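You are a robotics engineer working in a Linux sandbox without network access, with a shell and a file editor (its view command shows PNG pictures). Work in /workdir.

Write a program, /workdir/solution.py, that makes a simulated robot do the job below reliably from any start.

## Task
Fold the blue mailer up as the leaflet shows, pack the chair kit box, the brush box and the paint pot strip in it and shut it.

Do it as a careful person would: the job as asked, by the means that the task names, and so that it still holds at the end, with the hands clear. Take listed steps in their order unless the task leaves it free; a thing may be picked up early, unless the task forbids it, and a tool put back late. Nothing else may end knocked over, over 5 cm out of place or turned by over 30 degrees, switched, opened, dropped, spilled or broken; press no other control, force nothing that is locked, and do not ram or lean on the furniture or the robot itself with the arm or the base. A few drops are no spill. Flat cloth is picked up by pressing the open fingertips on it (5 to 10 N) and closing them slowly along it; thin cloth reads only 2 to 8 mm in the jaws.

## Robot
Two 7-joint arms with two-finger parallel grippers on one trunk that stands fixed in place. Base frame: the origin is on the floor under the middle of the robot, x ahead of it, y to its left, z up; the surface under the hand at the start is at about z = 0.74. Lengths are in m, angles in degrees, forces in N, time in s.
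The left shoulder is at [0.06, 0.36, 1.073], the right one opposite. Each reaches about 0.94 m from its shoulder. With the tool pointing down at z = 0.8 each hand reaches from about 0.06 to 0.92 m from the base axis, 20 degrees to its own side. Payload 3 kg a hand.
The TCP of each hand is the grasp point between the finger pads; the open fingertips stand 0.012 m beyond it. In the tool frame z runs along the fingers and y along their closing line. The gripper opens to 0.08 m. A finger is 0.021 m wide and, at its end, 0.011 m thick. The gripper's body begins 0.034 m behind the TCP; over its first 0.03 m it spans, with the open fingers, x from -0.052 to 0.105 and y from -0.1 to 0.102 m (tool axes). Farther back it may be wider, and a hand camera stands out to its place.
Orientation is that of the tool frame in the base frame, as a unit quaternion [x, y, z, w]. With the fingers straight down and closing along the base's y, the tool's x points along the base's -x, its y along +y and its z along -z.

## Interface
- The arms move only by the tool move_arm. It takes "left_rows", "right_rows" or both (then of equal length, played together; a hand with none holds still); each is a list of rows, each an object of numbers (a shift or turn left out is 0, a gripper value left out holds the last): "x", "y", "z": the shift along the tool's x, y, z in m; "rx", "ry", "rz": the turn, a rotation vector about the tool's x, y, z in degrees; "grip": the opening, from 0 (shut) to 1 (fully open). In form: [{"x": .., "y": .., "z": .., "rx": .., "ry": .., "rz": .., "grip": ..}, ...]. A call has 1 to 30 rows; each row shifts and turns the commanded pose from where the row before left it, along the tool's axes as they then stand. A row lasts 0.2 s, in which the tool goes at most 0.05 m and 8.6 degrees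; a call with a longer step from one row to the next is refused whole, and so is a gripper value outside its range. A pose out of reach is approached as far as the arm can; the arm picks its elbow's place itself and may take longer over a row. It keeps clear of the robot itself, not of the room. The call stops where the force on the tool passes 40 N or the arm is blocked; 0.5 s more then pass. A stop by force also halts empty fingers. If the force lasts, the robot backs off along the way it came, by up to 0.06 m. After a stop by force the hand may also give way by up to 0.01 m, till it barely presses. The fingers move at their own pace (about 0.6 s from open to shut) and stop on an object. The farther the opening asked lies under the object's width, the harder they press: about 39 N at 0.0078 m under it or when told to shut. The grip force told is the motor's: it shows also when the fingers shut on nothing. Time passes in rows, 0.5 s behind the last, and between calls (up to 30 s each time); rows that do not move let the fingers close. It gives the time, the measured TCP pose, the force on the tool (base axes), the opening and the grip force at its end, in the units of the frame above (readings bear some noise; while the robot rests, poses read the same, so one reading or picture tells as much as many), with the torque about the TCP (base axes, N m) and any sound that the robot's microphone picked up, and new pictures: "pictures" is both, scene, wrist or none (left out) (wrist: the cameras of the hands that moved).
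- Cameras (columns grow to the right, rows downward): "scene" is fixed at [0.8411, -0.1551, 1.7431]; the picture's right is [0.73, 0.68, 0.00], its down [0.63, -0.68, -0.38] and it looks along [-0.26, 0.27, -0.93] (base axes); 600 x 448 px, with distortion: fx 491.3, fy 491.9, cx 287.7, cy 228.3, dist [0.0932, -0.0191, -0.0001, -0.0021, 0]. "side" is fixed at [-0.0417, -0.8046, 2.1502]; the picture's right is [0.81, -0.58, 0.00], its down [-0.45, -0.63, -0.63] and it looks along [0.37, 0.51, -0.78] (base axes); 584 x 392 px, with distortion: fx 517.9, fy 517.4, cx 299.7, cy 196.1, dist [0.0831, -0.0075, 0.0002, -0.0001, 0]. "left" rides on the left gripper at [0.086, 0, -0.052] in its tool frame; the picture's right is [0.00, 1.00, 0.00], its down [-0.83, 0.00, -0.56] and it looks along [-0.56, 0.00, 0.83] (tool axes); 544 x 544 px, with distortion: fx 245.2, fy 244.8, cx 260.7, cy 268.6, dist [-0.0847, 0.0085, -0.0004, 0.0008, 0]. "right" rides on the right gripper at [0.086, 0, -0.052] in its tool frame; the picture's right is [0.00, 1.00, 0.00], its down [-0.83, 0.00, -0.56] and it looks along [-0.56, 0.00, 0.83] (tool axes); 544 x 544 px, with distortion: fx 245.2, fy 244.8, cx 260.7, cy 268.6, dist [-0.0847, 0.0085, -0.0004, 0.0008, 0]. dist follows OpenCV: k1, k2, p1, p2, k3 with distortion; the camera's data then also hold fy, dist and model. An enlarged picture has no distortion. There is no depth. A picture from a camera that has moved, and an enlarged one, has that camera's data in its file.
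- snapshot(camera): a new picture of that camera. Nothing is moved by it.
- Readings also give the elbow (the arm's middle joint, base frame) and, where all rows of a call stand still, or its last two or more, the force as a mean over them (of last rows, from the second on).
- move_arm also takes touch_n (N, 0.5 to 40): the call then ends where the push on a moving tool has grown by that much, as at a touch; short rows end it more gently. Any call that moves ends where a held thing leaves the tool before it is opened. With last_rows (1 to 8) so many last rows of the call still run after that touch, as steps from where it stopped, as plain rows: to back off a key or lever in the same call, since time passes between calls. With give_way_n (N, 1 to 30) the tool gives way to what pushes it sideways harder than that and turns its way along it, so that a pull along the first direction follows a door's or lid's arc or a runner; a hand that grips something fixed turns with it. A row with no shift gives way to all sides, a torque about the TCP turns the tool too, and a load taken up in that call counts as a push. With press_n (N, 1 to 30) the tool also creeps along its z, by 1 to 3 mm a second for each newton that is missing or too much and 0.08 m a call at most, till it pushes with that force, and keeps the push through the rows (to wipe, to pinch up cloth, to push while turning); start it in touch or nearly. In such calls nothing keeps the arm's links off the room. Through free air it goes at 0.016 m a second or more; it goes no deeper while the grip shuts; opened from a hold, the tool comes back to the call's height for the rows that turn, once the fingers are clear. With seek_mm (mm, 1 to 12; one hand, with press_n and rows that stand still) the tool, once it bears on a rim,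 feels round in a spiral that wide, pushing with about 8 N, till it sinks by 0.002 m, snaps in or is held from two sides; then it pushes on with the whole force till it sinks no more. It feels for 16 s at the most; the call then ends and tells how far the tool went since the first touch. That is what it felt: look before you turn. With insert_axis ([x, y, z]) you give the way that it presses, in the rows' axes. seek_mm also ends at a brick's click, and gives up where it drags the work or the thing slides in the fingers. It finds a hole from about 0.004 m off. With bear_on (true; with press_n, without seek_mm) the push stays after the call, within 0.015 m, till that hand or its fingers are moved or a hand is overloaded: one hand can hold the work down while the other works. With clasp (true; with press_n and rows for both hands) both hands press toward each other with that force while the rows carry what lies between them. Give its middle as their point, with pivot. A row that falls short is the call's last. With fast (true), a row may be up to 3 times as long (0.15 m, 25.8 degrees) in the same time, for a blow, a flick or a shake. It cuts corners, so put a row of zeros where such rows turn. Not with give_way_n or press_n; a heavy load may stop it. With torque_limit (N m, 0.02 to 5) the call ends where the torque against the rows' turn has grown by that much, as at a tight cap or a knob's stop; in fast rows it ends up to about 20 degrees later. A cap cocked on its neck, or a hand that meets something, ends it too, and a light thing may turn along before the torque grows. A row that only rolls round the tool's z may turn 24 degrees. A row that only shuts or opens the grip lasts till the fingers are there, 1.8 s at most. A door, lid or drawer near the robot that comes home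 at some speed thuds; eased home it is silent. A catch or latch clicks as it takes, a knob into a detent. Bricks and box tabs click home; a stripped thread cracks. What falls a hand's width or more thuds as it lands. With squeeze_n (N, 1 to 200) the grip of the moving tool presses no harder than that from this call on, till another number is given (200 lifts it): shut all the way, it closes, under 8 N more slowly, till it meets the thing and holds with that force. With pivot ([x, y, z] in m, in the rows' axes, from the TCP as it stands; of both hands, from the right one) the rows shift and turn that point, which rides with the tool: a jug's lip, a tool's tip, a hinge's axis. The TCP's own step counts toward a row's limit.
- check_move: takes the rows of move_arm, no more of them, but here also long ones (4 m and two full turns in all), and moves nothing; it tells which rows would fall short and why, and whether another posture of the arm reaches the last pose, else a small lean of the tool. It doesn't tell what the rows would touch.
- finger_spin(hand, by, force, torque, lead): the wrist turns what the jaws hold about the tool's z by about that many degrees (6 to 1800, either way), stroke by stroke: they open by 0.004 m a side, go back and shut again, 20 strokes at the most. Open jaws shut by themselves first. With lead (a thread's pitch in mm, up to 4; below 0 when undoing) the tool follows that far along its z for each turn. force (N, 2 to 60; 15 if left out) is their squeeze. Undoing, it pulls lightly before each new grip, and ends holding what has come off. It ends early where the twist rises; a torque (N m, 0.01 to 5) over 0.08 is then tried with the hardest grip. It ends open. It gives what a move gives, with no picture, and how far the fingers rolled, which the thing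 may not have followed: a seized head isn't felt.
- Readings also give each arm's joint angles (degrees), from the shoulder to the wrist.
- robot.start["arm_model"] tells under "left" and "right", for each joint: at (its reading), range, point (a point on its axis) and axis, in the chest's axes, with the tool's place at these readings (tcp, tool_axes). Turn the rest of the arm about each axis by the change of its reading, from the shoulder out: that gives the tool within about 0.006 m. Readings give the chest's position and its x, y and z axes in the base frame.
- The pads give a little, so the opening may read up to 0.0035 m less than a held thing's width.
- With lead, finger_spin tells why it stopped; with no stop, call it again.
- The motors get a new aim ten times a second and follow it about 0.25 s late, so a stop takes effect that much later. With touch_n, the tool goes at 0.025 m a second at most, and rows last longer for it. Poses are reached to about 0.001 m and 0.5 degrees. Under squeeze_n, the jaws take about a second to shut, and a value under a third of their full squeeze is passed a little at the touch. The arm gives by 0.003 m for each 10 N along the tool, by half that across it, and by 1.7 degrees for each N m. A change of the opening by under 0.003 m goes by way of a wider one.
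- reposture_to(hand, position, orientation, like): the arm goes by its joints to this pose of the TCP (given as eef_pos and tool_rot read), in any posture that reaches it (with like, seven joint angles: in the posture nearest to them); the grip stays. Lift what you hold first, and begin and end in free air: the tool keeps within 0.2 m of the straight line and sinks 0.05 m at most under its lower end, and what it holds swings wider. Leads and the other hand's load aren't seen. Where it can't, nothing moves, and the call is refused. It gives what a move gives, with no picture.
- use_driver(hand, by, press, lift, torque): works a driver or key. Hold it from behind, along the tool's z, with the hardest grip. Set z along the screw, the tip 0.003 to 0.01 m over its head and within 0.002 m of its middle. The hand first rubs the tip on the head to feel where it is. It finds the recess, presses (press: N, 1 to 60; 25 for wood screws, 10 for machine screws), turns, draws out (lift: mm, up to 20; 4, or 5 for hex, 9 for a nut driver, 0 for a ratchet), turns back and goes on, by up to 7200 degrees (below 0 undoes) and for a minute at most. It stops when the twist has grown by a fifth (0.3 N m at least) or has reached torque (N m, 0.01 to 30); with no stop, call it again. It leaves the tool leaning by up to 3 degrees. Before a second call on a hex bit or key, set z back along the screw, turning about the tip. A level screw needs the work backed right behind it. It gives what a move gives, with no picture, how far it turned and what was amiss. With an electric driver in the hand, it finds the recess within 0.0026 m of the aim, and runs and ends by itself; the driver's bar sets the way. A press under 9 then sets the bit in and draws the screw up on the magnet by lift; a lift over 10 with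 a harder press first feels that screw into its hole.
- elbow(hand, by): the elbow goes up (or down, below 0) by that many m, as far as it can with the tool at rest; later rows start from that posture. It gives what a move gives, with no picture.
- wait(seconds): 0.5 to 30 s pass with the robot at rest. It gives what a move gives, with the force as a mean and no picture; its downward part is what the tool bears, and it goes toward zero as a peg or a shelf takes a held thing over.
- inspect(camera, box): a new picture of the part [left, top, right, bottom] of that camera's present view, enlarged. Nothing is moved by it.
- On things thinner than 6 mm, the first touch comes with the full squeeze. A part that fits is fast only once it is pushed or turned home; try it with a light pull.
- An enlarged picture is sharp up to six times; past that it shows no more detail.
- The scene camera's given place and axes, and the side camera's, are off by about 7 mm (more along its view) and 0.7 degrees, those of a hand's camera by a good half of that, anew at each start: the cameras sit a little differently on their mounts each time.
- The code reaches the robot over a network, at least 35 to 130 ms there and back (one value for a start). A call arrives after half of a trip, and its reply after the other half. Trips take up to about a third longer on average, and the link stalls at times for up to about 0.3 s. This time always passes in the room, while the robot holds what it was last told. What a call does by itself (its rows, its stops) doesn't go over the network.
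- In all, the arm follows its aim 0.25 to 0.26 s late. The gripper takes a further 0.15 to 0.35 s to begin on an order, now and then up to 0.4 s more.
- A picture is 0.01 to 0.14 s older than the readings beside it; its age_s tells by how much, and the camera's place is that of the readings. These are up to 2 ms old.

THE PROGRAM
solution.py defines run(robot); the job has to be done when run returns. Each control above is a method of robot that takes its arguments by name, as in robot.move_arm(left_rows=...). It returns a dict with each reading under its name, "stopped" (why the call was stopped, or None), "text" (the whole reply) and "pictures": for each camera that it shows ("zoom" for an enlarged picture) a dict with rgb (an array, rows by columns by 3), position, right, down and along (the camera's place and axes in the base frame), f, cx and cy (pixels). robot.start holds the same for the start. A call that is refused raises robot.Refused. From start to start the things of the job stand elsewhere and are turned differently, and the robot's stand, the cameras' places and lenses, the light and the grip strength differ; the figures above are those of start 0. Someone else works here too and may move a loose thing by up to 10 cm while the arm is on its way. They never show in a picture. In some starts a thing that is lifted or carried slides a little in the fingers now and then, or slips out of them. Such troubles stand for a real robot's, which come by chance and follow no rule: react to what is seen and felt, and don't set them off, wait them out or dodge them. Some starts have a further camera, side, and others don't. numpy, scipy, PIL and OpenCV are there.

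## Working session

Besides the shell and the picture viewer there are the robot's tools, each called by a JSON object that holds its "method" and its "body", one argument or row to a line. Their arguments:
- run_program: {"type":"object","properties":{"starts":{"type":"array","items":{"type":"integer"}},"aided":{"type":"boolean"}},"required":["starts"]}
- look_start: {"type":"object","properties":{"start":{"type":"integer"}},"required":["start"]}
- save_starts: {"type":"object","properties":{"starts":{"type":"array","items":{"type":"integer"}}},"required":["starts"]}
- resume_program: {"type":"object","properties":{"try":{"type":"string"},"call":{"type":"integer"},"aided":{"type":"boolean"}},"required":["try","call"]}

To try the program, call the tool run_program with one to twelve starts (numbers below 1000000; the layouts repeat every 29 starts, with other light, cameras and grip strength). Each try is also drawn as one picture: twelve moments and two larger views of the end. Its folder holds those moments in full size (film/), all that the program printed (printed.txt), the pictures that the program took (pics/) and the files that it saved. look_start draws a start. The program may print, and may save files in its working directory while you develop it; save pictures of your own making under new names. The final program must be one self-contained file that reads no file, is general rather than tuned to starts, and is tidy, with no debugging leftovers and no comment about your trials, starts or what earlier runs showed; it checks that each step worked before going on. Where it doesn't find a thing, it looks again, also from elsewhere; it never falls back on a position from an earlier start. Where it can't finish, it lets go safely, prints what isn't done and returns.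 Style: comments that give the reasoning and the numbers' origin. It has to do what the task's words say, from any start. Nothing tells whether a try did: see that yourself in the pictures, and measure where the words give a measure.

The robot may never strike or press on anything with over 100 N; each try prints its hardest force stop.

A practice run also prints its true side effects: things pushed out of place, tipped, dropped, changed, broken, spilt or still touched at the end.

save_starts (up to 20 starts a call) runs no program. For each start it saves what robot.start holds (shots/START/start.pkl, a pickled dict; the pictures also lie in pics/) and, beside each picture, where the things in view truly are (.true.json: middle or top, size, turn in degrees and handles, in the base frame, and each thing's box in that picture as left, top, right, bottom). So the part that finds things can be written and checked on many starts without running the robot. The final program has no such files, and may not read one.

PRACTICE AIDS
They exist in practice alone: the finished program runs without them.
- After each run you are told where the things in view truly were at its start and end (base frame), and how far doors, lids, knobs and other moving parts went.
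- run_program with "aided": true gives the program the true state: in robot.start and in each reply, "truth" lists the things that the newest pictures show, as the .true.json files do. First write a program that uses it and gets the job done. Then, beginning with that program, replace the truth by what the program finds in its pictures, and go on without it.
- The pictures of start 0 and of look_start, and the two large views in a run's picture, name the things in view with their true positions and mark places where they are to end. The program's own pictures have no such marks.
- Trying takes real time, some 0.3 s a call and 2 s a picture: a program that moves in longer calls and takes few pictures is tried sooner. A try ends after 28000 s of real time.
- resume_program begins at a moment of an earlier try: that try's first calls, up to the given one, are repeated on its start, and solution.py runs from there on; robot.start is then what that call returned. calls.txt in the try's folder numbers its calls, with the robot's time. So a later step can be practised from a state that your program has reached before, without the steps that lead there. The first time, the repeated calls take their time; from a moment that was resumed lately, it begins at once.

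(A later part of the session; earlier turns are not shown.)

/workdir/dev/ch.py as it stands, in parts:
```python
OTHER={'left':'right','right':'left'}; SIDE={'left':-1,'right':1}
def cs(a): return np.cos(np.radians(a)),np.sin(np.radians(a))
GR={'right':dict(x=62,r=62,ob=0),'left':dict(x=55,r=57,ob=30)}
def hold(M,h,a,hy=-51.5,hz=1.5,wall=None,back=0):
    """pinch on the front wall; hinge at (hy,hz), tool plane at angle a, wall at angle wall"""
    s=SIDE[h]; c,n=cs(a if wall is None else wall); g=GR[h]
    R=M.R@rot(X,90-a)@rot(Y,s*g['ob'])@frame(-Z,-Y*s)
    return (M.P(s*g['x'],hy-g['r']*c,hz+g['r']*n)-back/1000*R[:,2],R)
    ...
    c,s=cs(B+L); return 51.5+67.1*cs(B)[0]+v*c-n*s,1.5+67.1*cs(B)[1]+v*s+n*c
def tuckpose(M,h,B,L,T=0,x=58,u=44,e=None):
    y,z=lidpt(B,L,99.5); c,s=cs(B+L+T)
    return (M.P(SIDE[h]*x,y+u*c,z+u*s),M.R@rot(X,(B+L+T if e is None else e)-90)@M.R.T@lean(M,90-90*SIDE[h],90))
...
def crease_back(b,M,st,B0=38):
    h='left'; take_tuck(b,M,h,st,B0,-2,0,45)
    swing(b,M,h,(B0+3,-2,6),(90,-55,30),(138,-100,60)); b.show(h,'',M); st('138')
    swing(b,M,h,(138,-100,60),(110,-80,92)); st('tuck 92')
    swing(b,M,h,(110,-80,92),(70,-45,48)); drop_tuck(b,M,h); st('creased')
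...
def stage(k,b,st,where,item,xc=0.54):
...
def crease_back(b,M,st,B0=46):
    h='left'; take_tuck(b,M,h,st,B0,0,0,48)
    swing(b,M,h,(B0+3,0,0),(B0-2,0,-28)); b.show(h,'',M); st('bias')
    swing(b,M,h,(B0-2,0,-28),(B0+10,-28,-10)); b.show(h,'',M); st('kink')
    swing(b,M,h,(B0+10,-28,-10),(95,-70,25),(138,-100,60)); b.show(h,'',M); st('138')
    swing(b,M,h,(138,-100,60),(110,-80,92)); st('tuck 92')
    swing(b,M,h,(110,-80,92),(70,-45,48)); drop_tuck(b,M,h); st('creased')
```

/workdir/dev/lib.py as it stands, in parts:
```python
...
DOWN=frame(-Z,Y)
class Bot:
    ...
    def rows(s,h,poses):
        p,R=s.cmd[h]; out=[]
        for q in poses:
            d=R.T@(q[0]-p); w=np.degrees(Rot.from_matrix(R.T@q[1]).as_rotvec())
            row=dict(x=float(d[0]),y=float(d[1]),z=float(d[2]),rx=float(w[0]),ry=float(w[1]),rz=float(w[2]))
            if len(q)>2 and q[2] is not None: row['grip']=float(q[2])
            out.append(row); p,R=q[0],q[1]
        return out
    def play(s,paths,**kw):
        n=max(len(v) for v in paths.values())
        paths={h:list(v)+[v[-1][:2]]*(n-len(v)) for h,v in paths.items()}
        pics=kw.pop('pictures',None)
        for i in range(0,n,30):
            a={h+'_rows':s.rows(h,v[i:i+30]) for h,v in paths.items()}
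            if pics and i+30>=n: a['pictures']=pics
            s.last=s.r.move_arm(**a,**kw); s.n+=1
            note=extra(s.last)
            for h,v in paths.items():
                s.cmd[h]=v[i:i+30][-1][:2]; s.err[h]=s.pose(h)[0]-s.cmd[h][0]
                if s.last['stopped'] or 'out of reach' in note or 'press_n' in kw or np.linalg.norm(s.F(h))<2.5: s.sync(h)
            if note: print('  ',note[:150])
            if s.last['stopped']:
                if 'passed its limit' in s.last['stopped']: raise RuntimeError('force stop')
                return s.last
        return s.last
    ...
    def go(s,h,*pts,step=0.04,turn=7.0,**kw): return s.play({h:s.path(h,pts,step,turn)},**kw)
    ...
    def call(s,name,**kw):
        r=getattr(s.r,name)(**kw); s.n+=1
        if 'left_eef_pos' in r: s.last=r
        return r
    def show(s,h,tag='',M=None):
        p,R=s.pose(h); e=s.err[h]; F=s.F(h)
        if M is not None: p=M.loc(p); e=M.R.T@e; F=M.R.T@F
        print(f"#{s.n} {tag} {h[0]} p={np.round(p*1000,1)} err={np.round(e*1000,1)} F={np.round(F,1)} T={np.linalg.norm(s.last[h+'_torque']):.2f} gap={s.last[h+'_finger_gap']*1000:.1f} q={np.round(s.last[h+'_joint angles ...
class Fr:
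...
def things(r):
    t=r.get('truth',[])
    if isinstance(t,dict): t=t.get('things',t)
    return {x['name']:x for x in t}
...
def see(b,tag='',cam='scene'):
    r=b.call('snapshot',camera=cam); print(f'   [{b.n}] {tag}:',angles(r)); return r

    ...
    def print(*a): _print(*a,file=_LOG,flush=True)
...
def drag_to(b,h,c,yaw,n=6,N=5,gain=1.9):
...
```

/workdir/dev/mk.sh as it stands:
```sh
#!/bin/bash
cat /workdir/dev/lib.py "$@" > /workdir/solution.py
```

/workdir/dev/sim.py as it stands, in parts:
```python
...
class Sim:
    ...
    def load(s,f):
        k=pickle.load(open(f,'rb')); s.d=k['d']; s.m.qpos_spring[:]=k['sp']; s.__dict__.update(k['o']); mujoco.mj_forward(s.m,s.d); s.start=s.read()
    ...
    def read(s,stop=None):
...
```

```bash
cd /workdir; sed -i 's/def tuckpose(M,h,B,L,T=0,x=58,u=44,e=None)/def tuckpose(M,h,B,L,T=0,x=60,u=48,e=None)/; s/(110,-80,92)/(110,-80,86)/g; s/(B0-2,0,-28)/(B0-2,0,-25)/g' dev/ch.py
cat > dev/real.py <<'E'
def helpers(b):
    def st(tag): see(b,tag,'side')
    def find(n):
        for c in('scene','side','left','right'):
            t=things(b.call('snapshot',camera=c))
            if n in t: return Fr([*t[n]['centre'][:2],0.74],t[n]['yaw'])
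    return st,lambda:find('blue mailer'),find
E
cat > dev/e23.py <<'E'
def run(robot):
    b=Bot(robot); st,where,item=helpers(b); E=0.452
    drag_to(b,'right',(E+0.007,0.13),-90)
    b.go('right',((0.42,-0.2,0.98),DOWN))
    for k in (0,1,2): print('STAGE',k,b.n); stage(k,b,st,where,item); print(GR)
E
dev/mk.sh dev/ch.py dev/real.py dev/e23.py
```

```text
(no output)
```

{"method": "run_program", "body": {
  "starts": [25],
  "aided": true
}}

```text
start 25: the program crashed; ended at 71 s after 45 calls; force stops 1, the hardest at 40 N; side effects: none; picture: runs/046_start25/film.png
truly, at the start (base frame, m): blue mailer middle [0.596, 0.073, 0.741], turned -99.0 degrees; chair kit box middle [0.525, -0.408, 0.76], turned -6.0 degrees; blue mailer inside top [0.6, 0.073, 0.743], turned -99.0 degrees; brush box middle [0.534, -0.324, 0.76], turned -6.0 degrees; paint pot strip middle [0.542, -0.249, 0.76], turned -6.0 degrees; blue mailer left back ear middle [0.694, 0.167, 0.741], turned to 0.0 degrees (shut 90.0, open 0.0); blue mailer left outer wall middle [0.614, 0.194, 0.741], turned to -0.0 degrees (shut 90.0, open 0.0); blue mailer back wall middle [0.68, 0.061, 0.741], turned to -0.0 degrees (shut 90.0, open 0.0); blue mailer left wall top middle [0.619, 0.231, 0.741], turned to -0.0 degrees (shut 90.0, open 0.0); blue mailer left front ear middle [0.529, 0.192, 0.741], turned to -0.0 degrees (shut 90.0, open 0.0); blue mailer left inner wall middle [0.625, 0.266, 0.741], turned to -0.0 degrees (shut 90.0, open 0.0); blue mailer left lid wing middle [0.777, 0.149, 0.741], turned to 0.0 degrees (shut 90.0, open 0.0); blue mailer front wall middle [0.512, 0.086, 0.741], turned to 0.0 degrees (shut 90.0, open 0.0); blue mailer lid middle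 [0.762, 0.048, 0.741], turned to -0.0 degrees (shut 90.0, open 0.0); blue mailer right back ear middle [0.662, -0.045, 0.741], turned to 0.0 degrees (shut 90.0, open 0.0); blue mailer right outer wall middle [0.578, -0.047, 0.741], turned to -0.0 degrees (shut 90.0, open 0.0)
truly, at the end (base frame, m): blue mailer middle [0.596, 0.073, 0.741], turned -99.0 degrees; chair kit box middle [0.525, -0.408, 0.76], turned -6.0 degrees; blue mailer inside top [0.6, 0.073, 0.743], turned -99.0 degrees; brush box middle [0.534, -0.324, 0.76], turned -6.0 degrees; paint pot strip middle [0.542, -0.249, 0.76], turned -6.0 degrees; blue mailer right front ear middle [0.497, -0.021, 0.741], turned to -0.0 degrees (shut 90.0, open 0.0); blue mailer front wall middle [0.512, 0.086, 0.741], turned to 0.0 degrees (shut 90.0, open 0.0); blue mailer left lid wing middle [0.777, 0.149, 0.741], turned to 0.0 degrees (shut 90.0, open 0.0); blue mailer lid middle [0.762, 0.048, 0.741], turned to -0.0 degrees (shut 90.0, open 0.0); blue mailer right outer wall middle [0.578, -0.047, 0.741], turned to -0.0 degrees (shut 90.0, open 0.0); blue mailer left back ear middle [0.694, 0.167, 0.741], turned to 0.0 degrees (shut 90.0, open 0.0); blue mailer tuck flap middle [0.841, 0.037, 0.741], turned to -0.0 degrees (shut 90.0, open 0.0); blue mailer back wall middle [0.68, 0.061, 0.741], turned to -0.0 degrees (shut 90.0, open 0.0); blue mailer right wall top middle [0.572, -0.084, 0.741], turned to -0.0 degrees (shut 90.0, open 0.0); blue mailer left front ear middle [0.529, 0.192, 0.741], turned to -0.0 degrees (shut 90.0, open 0.0); blue mailer right inner wall middle [0.567, -0.119, 0.741], turned to -0.0 degrees (shut 90.0, open 0.0)
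truly, parts that move: blue mailer left back ear turns from 90 (shut) to 0 (open) degrees: 0 at the start, 0 to 0 on the way, 0 at the end; blue mailer left outer wall turns from 90 (shut) to 0 (open) degrees: -0 at the start, -0 to -0 on the way, -0 at the end; blue mailer back wall turns from 90 (shut) to 0 (open) degrees: -0 at the start, -0 to -0 on the way, -0 at the end; blue mailer left wall top turns from 90 (shut) to 0 (open) degrees: -0 at the start, -0 to -0 on the way, -0 at the end; blue mailer left front ear turns from 90 (shut) to 0 (open) degrees: -0 at the start, -0 to -0 on the way, -0 at the end; blue mailer left inner wall turns from 90 (shut) to 0 (open) degrees: -0 at the start, -0 to -0 on the way, -0 at the end; blue mailer left lid wing turns from 90 (shut) to 0 (open) degrees: 0 at the start, 0 to 0 on the way, 0 at the end; blue mailer front wall turns from 90 (shut) to 0 (open) degrees: 0 at the start, 0 to 0 on the way, 0 at the end
Traceback (most recent call last):
  File "solution.py", line 341, in run
    for k in (0,1,2): print('STAGE',k,b.n); stage(k,b,st,where,item); print(GR)
                                            ~~~~~^^^^^^^^^^^^^^^^^^^
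  File "solution.py", line 310, in stage
    M=page(b,M,st); crease_back(b,M,st); M=slide(b,M,Fr([max(xc,M.c[0]),M.c[1],0.74],-90),R)
  File "solution.py", line 161, in page
    b.go(h,(p+np.array([-0.04,0,0.1]),R,0.9),(p+np.array([-0.04,0,0.0]),R),step=0.03); b.go(h,(p,R),hold(M,h,35,wall=20),step=0.01)
                                                                                       ~~~~^^^^^^^^^^^^^^^^^^^^^^^^^^^^^^^^^^^^^^^^
  File "solution.py", line 59, in go
    def go(s,h,*pts,step=0.04,turn=7.0,**kw): return s.play({h:s.path(h,pts,step,turn)},**kw)
                                                     ~~~~~~^^^^^^^^^^^^^^^^^^^^^^^^^^^^^^^^^^
  File "solution.py", line 49, in play
    if 'passed its limit' in s.last['stopped']: raise RuntimeError('force stop')
                                                ^^^^^^^^^^^^^^^^^^^^^^^^^^^^^^^^
RuntimeError: force stop
```

```bash
cd /workdir; dev/lg
```

```text
/workdir/runs/046_start25
   [1] drag: LFE=-0 LWT=-0 | [0.596, 0.073, 0.741] yaw -99.0 tilt 0
   right hand out of reach, approached as far as the arm can: row 11 (row 11: the arm would meet the other arm; short by 0.006 m and 1.0 degrees)
   right hand out of reach, approached as far as the arm can: row 1 (row 1: the arm would meet the other arm; short by 0.019 m and 2.0 degrees)
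#4 down r p=[ 66.2 -18.   92.3] err=[ -0.2  -0.6 -12.6] F=[0.1 0.3 0.4] T=0.02 gap=79.9 q=[21, 34, 15, 109, -14, 38, -23]
#5 dragged r p=[ 47.5 -95.9  69.1] err=[  0.1  -0.1 -23.2] F=[-0.3 -0.   0.1] T=0.04 gap=79.9 q=[21, 33, 21, 117, -21, 33, -41]
   [7] drag: LOW=-0 RLW=0 | [0.596, 0.073, 0.741] yaw -99.0 tilt 0
   right hand out of reach, approached as far as the arm can: row 4 (row 4: the arm would meet the other arm; short by 0.005 m and 0.0 degrees)
   right hand out of reach, approached as far as the arm can: row 1 (row 1: the arm would meet the other arm; short by 0.015 m and 1.0 degrees)
#10 down r p=[ 67.  -15.8  78.4] err=[  0.6   0.3 -11.6] F=[ 0.1  0.3 -0.1] T=0.04 gap=79.9 q=[18, 37, 19, 108, -18, 38, -39]
#11 dragged r p=[ 48.  -93.8  54.6] err=[ -0.2  -0.2 -23.8] F=[ 0.4 -0.1 -0.2] T=0.04 gap=79.9 q=[21, 35, 21, 116, -22, 32, -40]
   [13] drag: LOW=-0 RLW=0 | [0.596, 0.073, 0.741] yaw -99.0 tilt 0
   right hand out of reach, approached as far as the arm can: row 4 (row 4: the arm would meet the other arm; short by 0.004 m and 0.0 degrees)
   right hand out of reach, approached as far as the arm can: row 1 (row 1: the arm would meet the other arm; short by 0.019 m and 1.0 degrees)
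#16 down r p=[ 68.5 -12.8  73.2] err=[ -0.2  -0.  -12.7] F=[-0.3  0.4  0.3] T=0.03 gap=79.9 q=[17, 37, 19, 108, -19, 38, -39]
#17 dragged r p=[ 49.5 -91.   49.6] err=[ -0.1  -0.4 -23.6] F=[ 0.8 -0.8 -1. ] T=0.02 gap=79.9 q=[21, 36, 21, 116, -23, 32, -40]
   [19] drag: LOW=-0 RLW=0 | [0.596, 0.073, 0.741] yaw -99.0 tilt 0
   right hand out of reach, approached as far as the arm can: row 4 (row 4: the arm would meet the other arm; short by 0.005 m and 0.0 degrees)
   right hand out of reach, approached as far as the arm can: row 1 (row 1: the arm would meet the other arm; short by 0.019 m and 1.0 degrees)
#22 down r p=[ 69.  -13.7  71.1] err=[  0.4  -0.1 -12.2] F=[-0.1 -0.9  0. ] T=0.05 gap=79.9 q=[17, 38, 19, 108, -19, 37, -39]
#23 dragged r p=[ 50.2 -91.4  48.2] err=[  0.    0.1 -22.9] F=[0.6 0.7 0.1] T=0.05 gap=79.9 q=[21, 36, 21, 116, -24, 32, -40]
   [25] drag: LOW=-0 RLW=0 | [0.596, 0.073, 0.741] yaw -99.0 tilt 0
   right hand out of reach, approached as far as the arm can: row 4 (row 4: the arm would meet the other arm; short by 0.007 m and 1.0 degrees)
   right hand out of reach, approached as far as the arm can: row 1 (row 1: the arm would meet the other arm; short by 0.019 m and 1.0 degrees)
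#28 down r p=[ 69.6 -13.5  71.7] err=[ -0.4  -0.5 -11.7] F=[ 0.5 -0.2 -0.2] T=0.07 gap=79.9 q=[16, 38, 20, 108, -20, 38, -39]
#29 dragged r p=[ 51.1 -91.1  48.9] err=[  0.3   0.1 -22.8] F=[ 0.6  0.9 -0.8] T=0.02 gap=79.9 q=[20, 36, 21, 116, -24, 32, -39]
   [31] drag: LOW=-0 RLW=0 | [0.596, 0.073, 0.741] yaw -99.0 tilt 0
   right hand out of reach, approached as far as the arm can: row 4 (row 4: the arm would meet the other arm; short by 0.006 m and 0.0 degrees)
   right hand out of reach, approached as far as the arm can: row 1 (row 1: the arm would meet the other arm; short by 0.017 m and 1.0 degrees)
#34 down r p=[ 68.1 -14.2  70.7] err=[ -0.3  -0.1 -12.5] F=[ 1.4 -0.4 -0.3] T=0.02 gap=79.9 q=[16, 38, 20, 108, -20, 38, -38]
#35 dragged r p=[ 50.  -92.6  48.3] err=[  0.7  -0.6 -22.4] F=[-0.3 -0.4  0.9] T=0.01 gap=79.9 q=[20, 36, 22, 116, -25, 32, -39]
   [37] : LOW=-0 RLW=0 | [0.596, 0.073, 0.741] yaw -99.0 tilt 0
STAGE 0 38
   left hand out of reach, approached as far as the arm can: row 8 (row 8: the arm is stretched; short by 0.014 m and 4.0 degrees)
   left hand out of reach, approached as far as the arm can: row 2 (row 2: the arm is stretched; short by 0.01 m and 1.0 degrees)
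#43 pin l p=[-69.5 173.3 102.7] err=[ -0.1  -0.5 -30. ] F=[0.1 0.5 0.5] T=0.03 gap=0.0 q=[11, 77, 7, 27, 17, 90, 54]
   stopped in row 8 (right hand): the force on the tool passed its limit at 40 N (the readings are from after the stop); the commanded pose is now the me
```

```bash
cd /workdir; python3 - <<'E'
s=open('dev/lib.py').read()
s=s.replace("            if note: print('  ',note[:150])\n","            if note: print('  ',note[:150])\n            if 'out of reach' in note and max(np.linalg.norm(s.err[h]) for h in paths)>0.004 and 'press_n' not in kw: raise RuntimeError('short')\n")
open('dev/lib.py','w').write(s)
E
sed -i "s/    drag_to(b,'right'/    b.go('left',((0.45,0.5,1.05),DOWN)); drag_to(b,'right'/" dev/e23.py
dev/mk.sh dev/ch.py dev/real.py dev/e23.py
```

```text
(no output)
```

{"method": "run_program", "body": {
  "starts": [25],
  "aided": true
}}

```text
start 25: the program crashed; ended at 57 s after 35 calls; force stops 0; side effects: mailer lid is still touched; picture: runs/047_start25/film.png
truly, at the start (base frame, m): blue mailer middle [0.596, 0.073, 0.741], turned -99.0 degrees; chair kit box middle [0.525, -0.408, 0.76], turned -6.0 degrees; blue mailer inside top [0.6, 0.073, 0.743], turned -99.0 degrees; brush box middle [0.534, -0.324, 0.76], turned -6.0 degrees; paint pot strip middle [0.542, -0.249, 0.76], turned -6.0 degrees; blue mailer left back ear middle [0.694, 0.167, 0.741], turned to 0.0 degrees (shut 90.0, open 0.0); blue mailer left outer wall middle [0.614, 0.194, 0.741], turned to -0.0 degrees (shut 90.0, open 0.0); blue mailer back wall middle [0.68, 0.061, 0.741], turned to -0.0 degrees (shut 90.0, open 0.0); blue mailer left wall top middle [0.619, 0.231, 0.741], turned to -0.0 degrees (shut 90.0, open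 0.0); blue mailer left front ear middle [0.529, 0.192, 0.741], turned to -0.0 degrees (shut 90.0, open 0.0); blue mailer left inner wall middle [0.625, 0.266, 0.741], turned to -0.0 degrees (shut 90.0, open 0.0); blue mailer left lid wing middle [0.777, 0.149, 0.741], turned to 0.0 degrees (shut 90.0, open 0.0); blue mailer front wall middle [0.512, 0.086, 0.741], turned to 0.0 degrees (shut 90.0, open 0.0); blue mailer lid middle [0.762, 0.048, 0.741], turned to -0.0 degrees (shut 90.0, open 0.0); blue mailer right back ear middle [0.662, -0.045, 0.741], turned to 0.0 degrees (shut 90.0, open 0.0); blue mailer right outer wall middle [0.578, -0.047, 0.741], turned to -0.0 degrees (shut 90.0, open 0.0)
truly, at the end (base frame, m): blue mailer middle [0.46, 0.132, 0.742], turned -91.0 degrees; chair kit box middle [0.525, -0.408, 0.76], turned -6.0 degrees; blue mailer inside top [0.464, 0.132, 0.743], turned -91.0 degrees; brush box middle [0.534, -0.324, 0.76], turned -6.0 degrees; paint pot strip middle [0.542, -0.249, 0.76], turned -6.0 degrees; blue mailer left lid wing middle [0.63, 0.23, 0.741], turned to 0.2 degrees (shut 90.0, open 0.0); blue mailer lid middle [0.628, 0.129, 0.741], turned to -0.1 degrees (shut 90.0, open 0.0); blue mailer tuck flap middle [0.708, 0.127, 0.742], turned to 0.4 degrees (shut 90.0, open 0.0); blue mailer right front ear middle [0.374, 0.027, 0.741], turned to 0.1 degrees (shut 90.0, open 0.0); blue mailer front wall middle [0.375, 0.134, 0.741], turned to -1.6 degrees (shut 90.0, open 0.0); blue mailer left back ear middle [0.546, 0.238, 0.742], turned to 0.1 degrees (shut 90.0, open 0.0); blue mailer back wall middle [0.545, 0.131, 0.742], turned to -0.0 degrees (shut 90.0, open 0.0); blue mailer right outer wall middle [0.457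, 0.011, 0.742], turned to -0.0 degrees (shut 90.0, open 0.0); blue mailer right lid wing middle [0.625, 0.027, 0.742], turned to 0.1 degrees (shut 90.0, open 0.0); blue mailer right wall top middle [0.456, -0.026, 0.742], turned to 0.0 degrees (shut 90.0, open 0.0); blue mailer left front ear middle [0.379, 0.242, 0.741], turned to 0.1 degrees (shut 90.0, open 0.0)
truly, parts that move: blue mailer left back ear turns from 90 (shut) to 0 (open) degrees: 0 at the start, 0 to 0.1 on the way, 0.1 at the end; blue mailer left outer wall turns from 90 (shut) to 0 (open) degrees: -0 at the start, -0 to 0.1 on the way, 0.1 at the end; blue mailer back wall turns from 90 (shut) to 0 (open) degrees: -0 at the start, -0 to -0 on the way, -0 at the end; blue mailer left wall top turns from 90 (shut) to 0 (open) degrees: -0 at the start, -0 to -0 on the way, 0 at the end; blue mailer left front ear turns from 90 (shut) to 0 (open) degrees: -0 at the start, -0 to 0.1 on the way, 0.1 at the end; blue mailer left inner wall turns from 90 (shut) to 0 (open) degrees: -0 at the start, -0 to -0 on the way, 0 at the end; blue mailer left lid wing turns from 90 (shut) to 0 (open) degrees: 0 at the start, 0 to 0.2 on the way, 0.2 at the end; blue mailer front wall turns from 90 (shut) to 0 (open) degrees: 0 at the start, -1.7 to 0 on the way, -1.6 at the end
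Traceback (most recent call last):
  File "solution.py", line 342, in run
    for k in (0,1,2): print('STAGE',k,b.n); stage(k,b,st,where,item); print(GR)
                                            ~~~~~^^^^^^^^^^^^^^^^^^^
  File "solution.py", line 311, in stage
    M=page(b,M,st); crease_back(b,M,st); M=slide(b,M,Fr([max(xc,M.c[0]),M.c[1],0.74],-90),R)
  File "solution.py", line 162, in page
    b.go(h,(p+np.array([-0.04,0,0.1]),R,0.9),(p+np.array([-0.04,0,0.0]),R),step=0.03); b.go(h,(p,R),hold(M,h,35,wall=20),step=0.01)
    ~~~~^^^^^^^^^^^^^^^^^^^^^^^^^^^^^^^^^^^^^^^^^^^^^^^^^^^^^^^^^^^^^^^^^^^^^^^^^^^^^
  File "solution.py", line 60, in go
    def go(s,h,*pts,step=0.04,turn=7.0,**kw): return s.play({h:s.path(h,pts,step,turn)},**kw)
                                                     ~~~~~~^^^^^^^^^^^^^^^^^^^^^^^^^^^^^^^^^^
  File "solution.py", line 48, in play
    if 'out of reach' in note and max(np.linalg.norm(s.err[h]) for h in paths)>0.004 and 'press_n' not in kw: raise RuntimeError('short')
                                                                                                              ^^^^^^^^^^^^^^^^^^^^^^^^^^^
RuntimeError: short
```

```bash
cd /workdir; dev/lg
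```

```text
/workdir/runs/047_start25
   [2] drag: RFE=-0 | [0.596, 0.073, 0.741] yaw -99.0 tilt 0
#5 down r p=[ 0.3  0.9 15. ] err=[ 0.2  0.  -3.3] F=[ 1.4 -0.4  4.2] T=0.23 gap=79.9 q=[26, 52, 15, 90, -19, 40, -31]
#6 dragged r p=[-18.4 -77.1  15. ] err=[ 0.4 -0.3  1.3] F=[1.1 1.  5.4] T=0.10 gap=79.9 q=[28, 48, 18, 99, -24, 36, -39]
   [8] drag: LOW=0 RIW=0 | [0.56, 0.088, 0.741] yaw -97.0 tilt 0
#11 down r p=[-1.6  1.4 15.1] err=[-0.2  0.1 -5. ] F=[ 1.9 -0.1  5. ] T=0.10 gap=79.8 q=[27, 50, 16, 95, -20, 38, -30]
#12 dragged r p=[-23.  -75.6  15. ] err=[0.4 0.1 1.4] F=[0.9 1.9 5.2] T=0.05 gap=79.6 q=[30, 46, 19, 102, -24, 35, -33]
   [14] drag: LOW=0 RIW=0 | [0.524, 0.105, 0.742] yaw -95.0 tilt 0
#17 down r p=[-1.1 -1.  15. ] err=[ 0.1  0.1 -5.7] F=[2.8 0.3 6.2] T=0.11 gap=79.8 q=[29, 48, 17, 99, -22, 36, -27]
#18 dragged r p=[-23.4 -78.4  14.8] err=[ 0.3 -0.5  1.7] F=[ 6.9 -1.6 15.9] T=1.07 gap=79.8 q=[33, 45, 19, 106, -25, 33, -27]
   [20] drag: LOW=0 RIW=0 | [0.488, 0.124, 0.741] yaw -93.0 tilt 0
#23 down r p=[-0.5  0.2 14.9] err=[ 0.1  0.7 -4.3] F=[ 1.3 -1.   4.6] T=0.04 gap=79.8 q=[31, 47, 18, 102, -23, 35, -24]
#24 dragged r p=[ -8.7 -55.1  14.8] err=[0.5 0.2 1.3] F=[-0.   2.4  3.7] T=0.14 gap=79.8 q=[34, 44, 19, 108, -25, 32, -23]
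   [26] drag: FW=-2 RBE=0 ROW=0 | [0.459, 0.132, 0.741] yaw -91.0 tilt 0
STAGE 0 27
#34 pin l p=[-69.5 203.1  18.1] err=[-1.4  1.2  6.3] F=[ 0.4 -0.2 24.1] T=0.05 gap=0.1 q=[6, 48, 2, 95, 35, 56, 42]
   right hand out of reach, approached as far as the arm can: row 18 (row 18: the arm would meet the robot's body; short by 0.019 m and 0.0 degrees)
```

```bash
cd /workdir; ls runs/047_start25/ runs/047_start25/film; tail -5 runs/047_start25/calls.txt | cut -c1-300; python3 - <<'E'
import pickle,numpy as np
np.set_printoptions(precision=3,suppress=True)
s=pickle.load(open('shots/25/start.pkl','rb'))
for h in('left','right'):
    m=s['arm_model'][h]; print(h,np.array(m['range']).tolist()); print(np.array(m['point']))
print(s.keys())
for k in range(29):
    s=pickle.load(open(f'shots/{k}/start.pkl','rb')); print(k,np.round(s['chest position'],3),np.round(s['left_eef_pos'],2),np.round(s['right_eef_pos'],2),np.round(s['arm_model']['left']['point'][0],3), np.round(s['left_tool_rot'],2),list(s['pictures']))
E
```

```text
runs/047_start25/:
calls.txt
film
film.png
log.txt
pics
printed.txt
solution.py

runs/047_start25/film:
00_0s.png
01_3s.png
02_9s.png
03_20s.png
04_22s.png
05_29s.png
06_31s.png
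07_37s.png
08_39s.png
09_48s.png
10_57s.png
11_57s.png
31 48.4 s move_arm
32 50.0 s move_arm
33 51.2 s move_arm
34 52.4 s move_arm
35 56.6 s move_arm
left [[-164.0, 164.0], [-99.0, 99.0], [-164.0, 164.0], [6.0, 174.0], [-164.0, 164.0], [-33.0, 179.0], [-209.0, 119.0]]
[[0.06  0.36  0.   ]
 [0.06  0.36  0.   ]
 [0.142 0.337 0.304]
 [0.216 0.308 0.282]
 [0.56  0.172 0.15 ]
 [0.56  0.172 0.15 ]
 [0.642 0.139 0.043]]
right [[-164.0, 164.0], [-99.0, 99.0], [-164.0, 164.0], [6.0, 174.0], [-164.0, 164.0], [-33.0, 179.0], [-209.0, 119.0]]
[[ 0.06  -0.36   0.   ]
 [ 0.06  -0.36   0.   ]
 [-0.103 -0.371  0.271]
 [-0.033 -0.359  0.313]
 [ 0.344 -0.313  0.212]
 [ 0.344 -0.313  0.212]
 [ 0.431 -0.303  0.105]]
dict_keys(['stopped', 'text', 'time', 'left_eef_pos', 'left_tool_rot', 'left_contact_force', 'left_torque', 'left_finger_gap', 'left_grasp_force', 'left_joint angles', 'left_elbow', 'right_eef_pos', 'right_tool_rot', 'right_contact_force', 'right_torque', 'right_finger_gap', 'right_grasp_force', 'right_joint angles', 'right_elbow', 'chest position', 'chest axes', 'pictures', 'arm_model'])
0 [-0.    -0.     1.073] [0.58 0.28 1.05] [ 0.59 -0.3   0.98] [0.06 0.36 0.  ] [0. 1. 0. 0.] ['scene', 'right', 'left', 'side']
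1 [-0.     0.     1.073] [0.66 0.19 1.07] [ 0.54 -0.25  1.05] [0.06 0.36 0.  ] [0. 1. 0. 0.] ['scene', 'right', 'left', 'side']
2 [ 0.    -0.     1.073] [0.58 0.25 1.08] [ 0.6  -0.31  1.  ] [0.06 0.36 0.  ] [0. 1. 0. 0.] ['scene', 'right', 'left', 'side']
3 [0.    0.    1.073] [0.58 0.22 1.  ] [ 0.58 -0.32  1.02] [0.06 0.36 0.  ] [0. 1. 0. 0.] ['scene', 'right', 'left', 'side']
4 [ 0.    -0.     1.073] [0.52 0.13 1.07] [ 0.56 -0.29  1.07] [0.06 0.36 0.  ] [0. 1. 0. 0.] ['scene', 'right', 'left', 'side']
5 [0.    0.    1.073] [0.49 0.2  1.01] [ 0.57 -0.35  1.07] [0.06 0.36 0.  ] [0. 1. 0. 0.] ['scene', 'right', 'left', 'side']
6 [0.    0.    1.073] [0.53 0.41 1.  ] [ 0.48 -0.05  1.03] [0.06 0.36 0.  ] [0. 1. 0. 0.] ['scene', 'right', 'left', 'side']
7 [0.    0.    1.073] [0.59 0.11 1.04] [ 0.56 -0.36  0.98] [0.06 0.36 0.  ] [0. 1. 0. 0.] ['scene', 'right', 'left', 'side']
8 [-0.     0.     1.073] [0.56 0.18 1.08] [ 0.58 -0.32  1.  ] [0.06 0.36 0.  ] [0. 1. 0. 0.] ['scene', 'right', 'left', 'side']
9 [0.    0.    1.073] [0.5  0.32 1.05] [ 0.57 -0.15  1.05] [0.06 0.36 0.  ] [0. 1. 0. 0.] ['scene', 'right', 'left', 'side']
10 [-0.     0.     1.073] [0.51 0.3  1.02] [ 0.65 -0.24  1.08] [0.06 0.36 0.  ] [0. 1. 0. 0.] ['scene', 'right', 'left', 'side']
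11 [ 0.    -0.     1.073] [0.59 0.35 1.05] [ 0.54 -0.14  1.01] [0.06 0.36 0.  ] [0. 1. 0. 0.] ['scene', 'right', 'left', 'side']
12 [-0.    -0.     1.073] [0.65 0.22 0.98] [ 0.49 -0.24  1.03] [0.06 0.36 0.  ] [0. 1. 0. 0.] ['scene', 'right', 'left', 'side']
13 [0.    0.    1.073] [0.64 0.17 1.01] [ 0.51 -0.24  1.05] [0.06 0.36 0.  ] [0. 1. 0. 0.] ['scene', 'right', 'left', 'side']
14 [-0.    -0.     1.073] [0.54 0.29 1.05] [ 0.54 -0.16  1.02] [0.06 0.36 0.  ] [0. 1. 0. 0.] ['scene', 'right', 'left', 'side']
15 [-0.     0.     1.073] [0.59 0.11 1.02] [ 0.49 -0.28  1.01] [0.06 0.36 0.  ] [0. 1. 0. 0.] ['scene', 'right', 'left', 'side']
16 [-0.     0.     1.073] [0.53 0.12 1.03] [ 0.56 -0.42  1.05] [0.06 0.36 0.  ] [0. 1. 0. 0.] ['scene', 'right', 'left', 'side']
17 [-0.     0.     1.073] [0.46 0.26 1.06] [ 0.53 -0.22  1.07] [0.06 0.36 0.  ] [0. 1. 0. 0.] ['scene', 'right', 'left', 'side']
18 [ 0.    -0.     1.073] [0.57 0.32 1.02] [ 0.58 -0.23  1.08] [0.06 0.36 0.  ] [0. 1. 0. 0.] ['scene', 'right', 'left', 'side']
19 [-0.     0.     1.073] [0.48 0.18 0.98] [ 0.6  -0.27  1.05] [0.06 0.36 0.  ] [0. 1. 0. 0.] ['scene', 'right', 'left', 'side']
20 [-0.    -0.     1.073] [0.54 0.29 1.06] [ 0.61 -0.23  1.08] [0.06 0.36 0.  ] [0. 1. 0. 0.] ['scene', 'right', 'left', 'side']
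21 [-0.     0.     1.073] [0.64 0.2  0.98] [ 0.61 -0.29  1.01] [0.06 0.36 0.  ] [0. 1. 0. 0.] ['scene', 'right', 'left', 'side']
22 [0.    0.    1.073] [0.52 0.13 0.99] [ 0.55 -0.25  1.08] [0.06 0.36 0.  ] [0. 1. 0. 0.] ['scene', 'right', 'left', 'side']
23 [-0.    -0.     1.073] [0.61 0.25 1.07] [ 0.49 -0.22  1.07] [0.06 0.36 0.  ] [0. 1. 0. 0.] ['scene', 'right', 'left', 'side']
24 [ 0.    -0.     1.073] [0.41 0.05 1.06] [ 0.56 -0.3   0.99] [0.06 0.36 0.  ] [0. 1. 0. 0.] ['scene', 'right', 'left', 'side']
25 [-0.    -0.     1.073] [0.64 0.14 1.02] [ 0.43 -0.3   1.08] [0.06 0.36 0.  ] [0. 1. 0. 0.] ['scene', 'right', 'left', 'side']
26 [0.    0.    1.073] [0.68 0.13 1.08] [ 0.55 -0.33  0.99] [0.06 0.36 0.  ] [0. 1. 0. 0.] ['scene', 'right', 'left', 'side']
27 [-0.     0.     1.073] [0.51 0.23 1.06] [ 0.51 -0.16  1.03] [0.06 0.36 0.  ] [0. 1. 0. 0.] ['scene', 'right', 'left', 'side']
28 [ 0.    -0.     1.073] [0.55 0.32 1.08] [ 0.5  -0.22  1.04] [0.06 0.36 0.  ] [0. 1. 0. 0.] ['scene', 'right', 'left', 'side']
```

View /workdir/runs/047_start25/film.png

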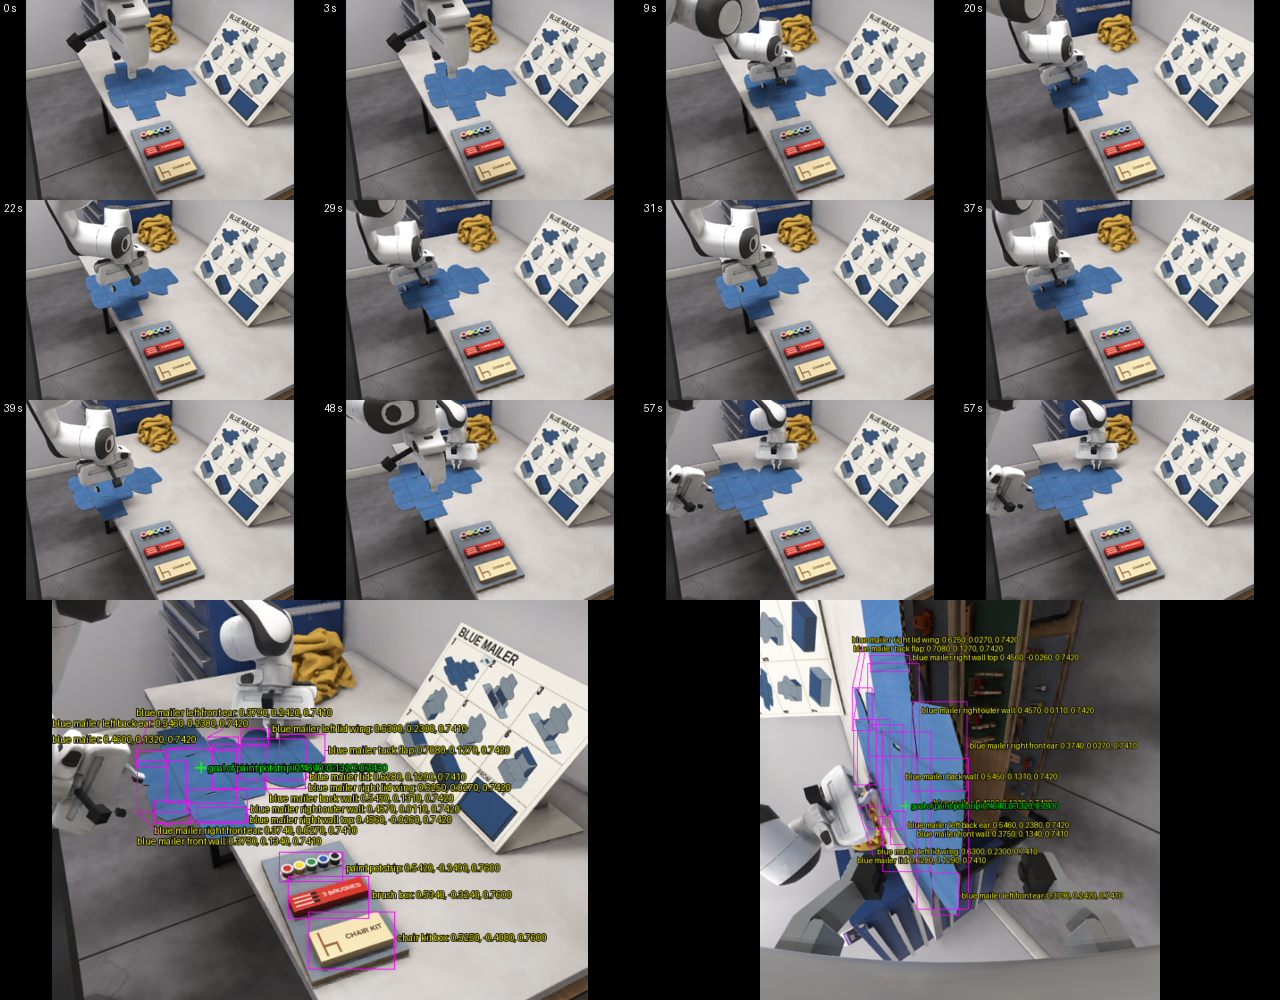

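```bash
cd /workdir
cat > dev/e24.py <<'E'
def run(robot):
    b=Bot(robot); import re
    home={h:((0.45,-0.42*SIDE[h],1.0),DOWN) for h in SIDE}
    away={h:((0.40,-0.62*SIDE[h],1.05),DOWN) for h in SIDE}
    for h in('right','left'):
        b.go(OTHER[h],away[OTHER[h]]); b.go(h,home[h]); b.show(h)
        for E in(0.35,0.40,0.45,0.55):
            for y0 in(0.08,0.16,0.24,0.32):
                o=[]
                for ob in(0,25,45):
                    M=Fr([E+0.007,y0,0.74],-90); GR[h].update(x=62,r=62,ob=ob); p,R=hold(M,h,35,wall=-8); out=-0.04*R[:,2]
                    at=lambda f: hold(M,h,np.interp(f,(0,128),(40,62)),51.5-104*cs(f)[0],1.5+104*cs(f)[1])
                    P=[(p+out+0.12*Z,R),(p+out,R),(p,R),at(0),at(45),at(90),at(128),at(55),hold(Fr(M.P(0,60,0),-90),h,80)]
                    t=robot.check_move(**{h+'_rows':b.rows(h,P)})['text']
                    if E==0.35 and y0==0.08 and ob==0: print(t)
                    k=re.findall(r'row (\d+): ([^;]*); short by ([\d.]+) m and ([\d.]+)',t)
                    o.append(f"ob{ob}:"+(','.join(f"{a}{w.split()[-1][:4]}{float(d)*1000:.0f}/{float(g):.0f}" for a,w,d,g in k[:3]) or 'ok'))
                print(h,E,y0,*o)
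E
dev/mk.sh dev/ch.py dev/real.py dev/e24.py
```

```text
(no output)
```

{"method": "run_program", "body": {
  "starts": [25]
}}

```text
start 25: the program ran to its end; ended at 17 s after 100 calls; force stops 0; side effects: none; picture: runs/048_start25/film.png
truly, at the start (base frame, m): blue mailer middle [0.596, 0.073, 0.741], turned -99.0 degrees; chair kit box middle [0.525, -0.408, 0.76], turned -6.0 degrees; blue mailer inside top [0.6, 0.073, 0.743], turned -99.0 degrees; brush box middle [0.534, -0.324, 0.76], turned -6.0 degrees; paint pot strip middle [0.542, -0.249, 0.76], turned -6.0 degrees; blue mailer left back ear middle [0.694, 0.167, 0.741], turned to 0.0 degrees (shut 90.0, open 0.0); blue mailer left outer wall middle [0.614, 0.194, 0.741], turned to -0.0 degrees (shut 90.0, open 0.0); blue mailer back wall middle [0.68, 0.061, 0.741], turned to -0.0 degrees (shut 90.0, open 0.0); blue mailer left wall top middle [0.619, 0.231, 0.741], turned to -0.0 degrees (shut 90.0, open 0.0); blue mailer left front ear middle [0.529, 0.192, 0.741], turned to -0.0 degrees (shut 90.0, open 0.0); blue mailer left inner wall middle [0.625, 0.266, 0.741], turned to -0.0 degrees (shut 90.0, open 0.0); blue mailer left lid wing middle [0.777, 0.149, 0.741], turned to 0.0 degrees (shut 90.0, open 0.0); blue mailer front wall middle [0.512, 0.086, 0.741], turned to 0.0 degrees (shut 90.0, open 0.0); blue mailer lid middle [0.762, 0.048, 0.741], turned to -0.0 degrees (shut 90.0, open 0.0); blue mailer right back ear middle [0.662, -0.045, 0.741], turned to 0.0 degrees (shut 90.0, open 0.0); blue mailer right outer wall middle [0.578, -0.047, 0.741], turned to -0.0 degrees (shut 90.0, open 0.0)
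truly, at the end (base frame, m): blue mailer middle [0.596, 0.073, 0.741], turned -99.0 degrees; chair kit box middle [0.525, -0.408, 0.76], turned -6.0 degrees; blue mailer inside top [0.6, 0.073, 0.743], turned -99.0 degrees; brush box middle [0.534, -0.324, 0.76], turned -6.0 degrees; paint pot strip middle [0.542, -0.249, 0.76], turned -6.0 degrees; blue mailer left inner wall middle [0.625, 0.266, 0.741], turned to -0.0 degrees (shut 90.0, open 0.0); blue mailer left front ear middle [0.529, 0.192, 0.741], turned to -0.0 degrees (shut 90.0, open 0.0); blue mailer left wall top middle [0.619, 0.231, 0.741], turned to -0.0 degrees (shut 90.0, open 0.0); blue mailer left outer wall middle [0.614, 0.194, 0.741], turned to -0.0 degrees (shut 90.0, open 0.0); blue mailer front wall middle [0.512, 0.086, 0.741], turned to 0.0 degrees (shut 90.0, open 0.0); blue mailer left back ear middle [0.694, 0.167, 0.741], turned to 0.0 degrees (shut 90.0, open 0.0); packing board middle [0.534, -0.324, 0.746], turned -6.0 degrees
truly, parts that move: blue mailer left back ear turns from 90 (shut) to 0 (open) degrees: 0 at the start, 0 to 0 on the way, 0 at the end; blue mailer left outer wall turns from 90 (shut) to 0 (open) degrees: -0 at the start, -0 to -0 on the way, -0 at the end; blue mailer back wall turns from 90 (shut) to 0 (open) degrees: -0 at the start, -0 to -0 on the way, -0 at the end; blue mailer left wall top turns from 90 (shut) to 0 (open) degrees: -0 at the start, -0 to -0 on the way, -0 at the end; blue mailer left front ear turns from 90 (shut) to 0 (open) degrees: -0 at the start, -0 to -0 on the way, -0 at the end; blue mailer left inner wall turns from 90 (shut) to 0 (open) degrees: -0 at the start, -0 to -0 on the way, -0 at the end; blue mailer left lid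 wing turns from 90 (shut) to 0 (open) degrees: 0 at the start, 0 to 0 on the way, 0 at the end; blue mailer front wall turns from 90 (shut) to 0 (open) degrees: 0 at the start, 0 to 0 on the way, 0 at the end
```

```bash
cd /workdir; dev/lg 1 400
```

```text
/workdir/runs/048_start25
#2  r p=[ 449.5 -419.   999.7] err=[-0.5  1.  -0.3] F=[-0.6 -0.5  0. ] T=0.03 gap=79.9 q=[-3, -21, -6, 152, -2, 49, -7]
right hand would fall short: row 2, 3, 4 (row 2: the arm would meet the robot's body; short by 0.051 m and 0.0 degrees; another posture of the arm reaches the last pose)
right 0.35 0.08 ob0:2body51/0 ob25:1shou329/76 ob45:1body357/92
right 0.35 0.16 ob0:2body51/0 ob25:1shou334/67 ob45:1shou377/85
right 0.35 0.24 ob0:2body50/0 ob25:2body62/0 ob45:1body62/12
right 0.35 0.32 ob0:1arm135/19 ob25:2body65/0 ob45:2body73/0
right 0.4 0.08 ob0:2body44/0 ob25:1shou276/66 ob45:1shou301/82
right 0.4 0.16 ob0:2body44/0 ob25:2body46/0 ob45:1shou22/6
right 0.4 0.24 ob0:2body44/0 ob25:2body46/0 ob45:2body50/0
right 0.4 0.32 ob0:1arm122/18 ob25:2body46/0 ob45:2body50/0
right 0.45 0.08 ob0:ok ob25:ok ob45:1shou68/20
right 0.45 0.16 ob0:ok ob25:ok ob45:1shou32/8
right 0.45 0.24 ob0:ok ob25:ok ob45:4shou9/2
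right 0.45 0.32 ob0:1arm91/14 ob25:ok ob45:ok
right 0.55 0.08 ob0:ok ob25:ok ob45:1shou58/17
right 0.55 0.16 ob0:ok ob25:ok ob45:1shou56/14
right 0.55 0.24 ob0:ok ob25:ok ob45:1shou26/6
right 0.55 0.32 ob0:ok ob25:ok ob45:2shou80/0
#4  l p=[ 451.2  419.2 1000. ] err=[ 1.2 -0.8  0. ] F=[-0.9  0.2  0.4] T=0.03 gap=80.1 q=[-1, -21, -7, 152, -4, 49, -5]
left hand would fall short: row 1, 2, 3, 4, 5, 6, 7, 8 (row 1: the arm would meet the robot's body; short by 0.259 m and 69.0 degrees; another posture of the arm reaches the last pose)
left 0.35 0.08 ob0:1body259/69 ob25:1body268/82 ob45:1shou258/89
left 0.35 0.16 ob0:1body228/69 ob25:1shou224/79 ob45:1shou223/89
left 0.35 0.24 ob0:1body202/70 ob25:1shou198/79 ob45:1body206/92
left 0.35 0.32 ob0:1body187/70 ob25:1body193/82 ob45:1shou183/87
left 0.4 0.08 ob0:1shou208/59 ob25:1body236/79 ob45:1body238/90
left 0.4 0.16 ob0:1body193/66 ob25:1body199/79 ob45:1body199/90
left 0.4 0.24 ob0:1shou158/63 ob25:1body170/79 ob45:1shou160/84
left 0.4 0.32 ob0:1body150/67 ob25:1shou146/74 ob45:1shou144/82
left 0.45 0.08 ob0:1shou149/46 ob25:1shou181/65 ob45:1shou90/37
left 0.45 0.16 ob0:1body158/59 ob25:1shou155/69 ob45:1shou86/44
left 0.45 0.24 ob0:1shou123/57 ob25:1shou126/68 ob45:1shou119/73
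left 0.45 0.32 ob0:1shou107/57 ob25:1shou107/65 ob45:1body59/40
left 0.55 0.08 ob0:ok ob25:1shou18/7 ob45:2shou31/1
left 0.55 0.16 ob0:ok ob25:2shou102/1 ob45:ok
left 0.55 0.24 ob0:2shou98/0 ob25:1shou8/6 ob45:ok
left 0.55 0.32 ob0:1shou5/4 ob25:3shou20/1 ob45:ok
```

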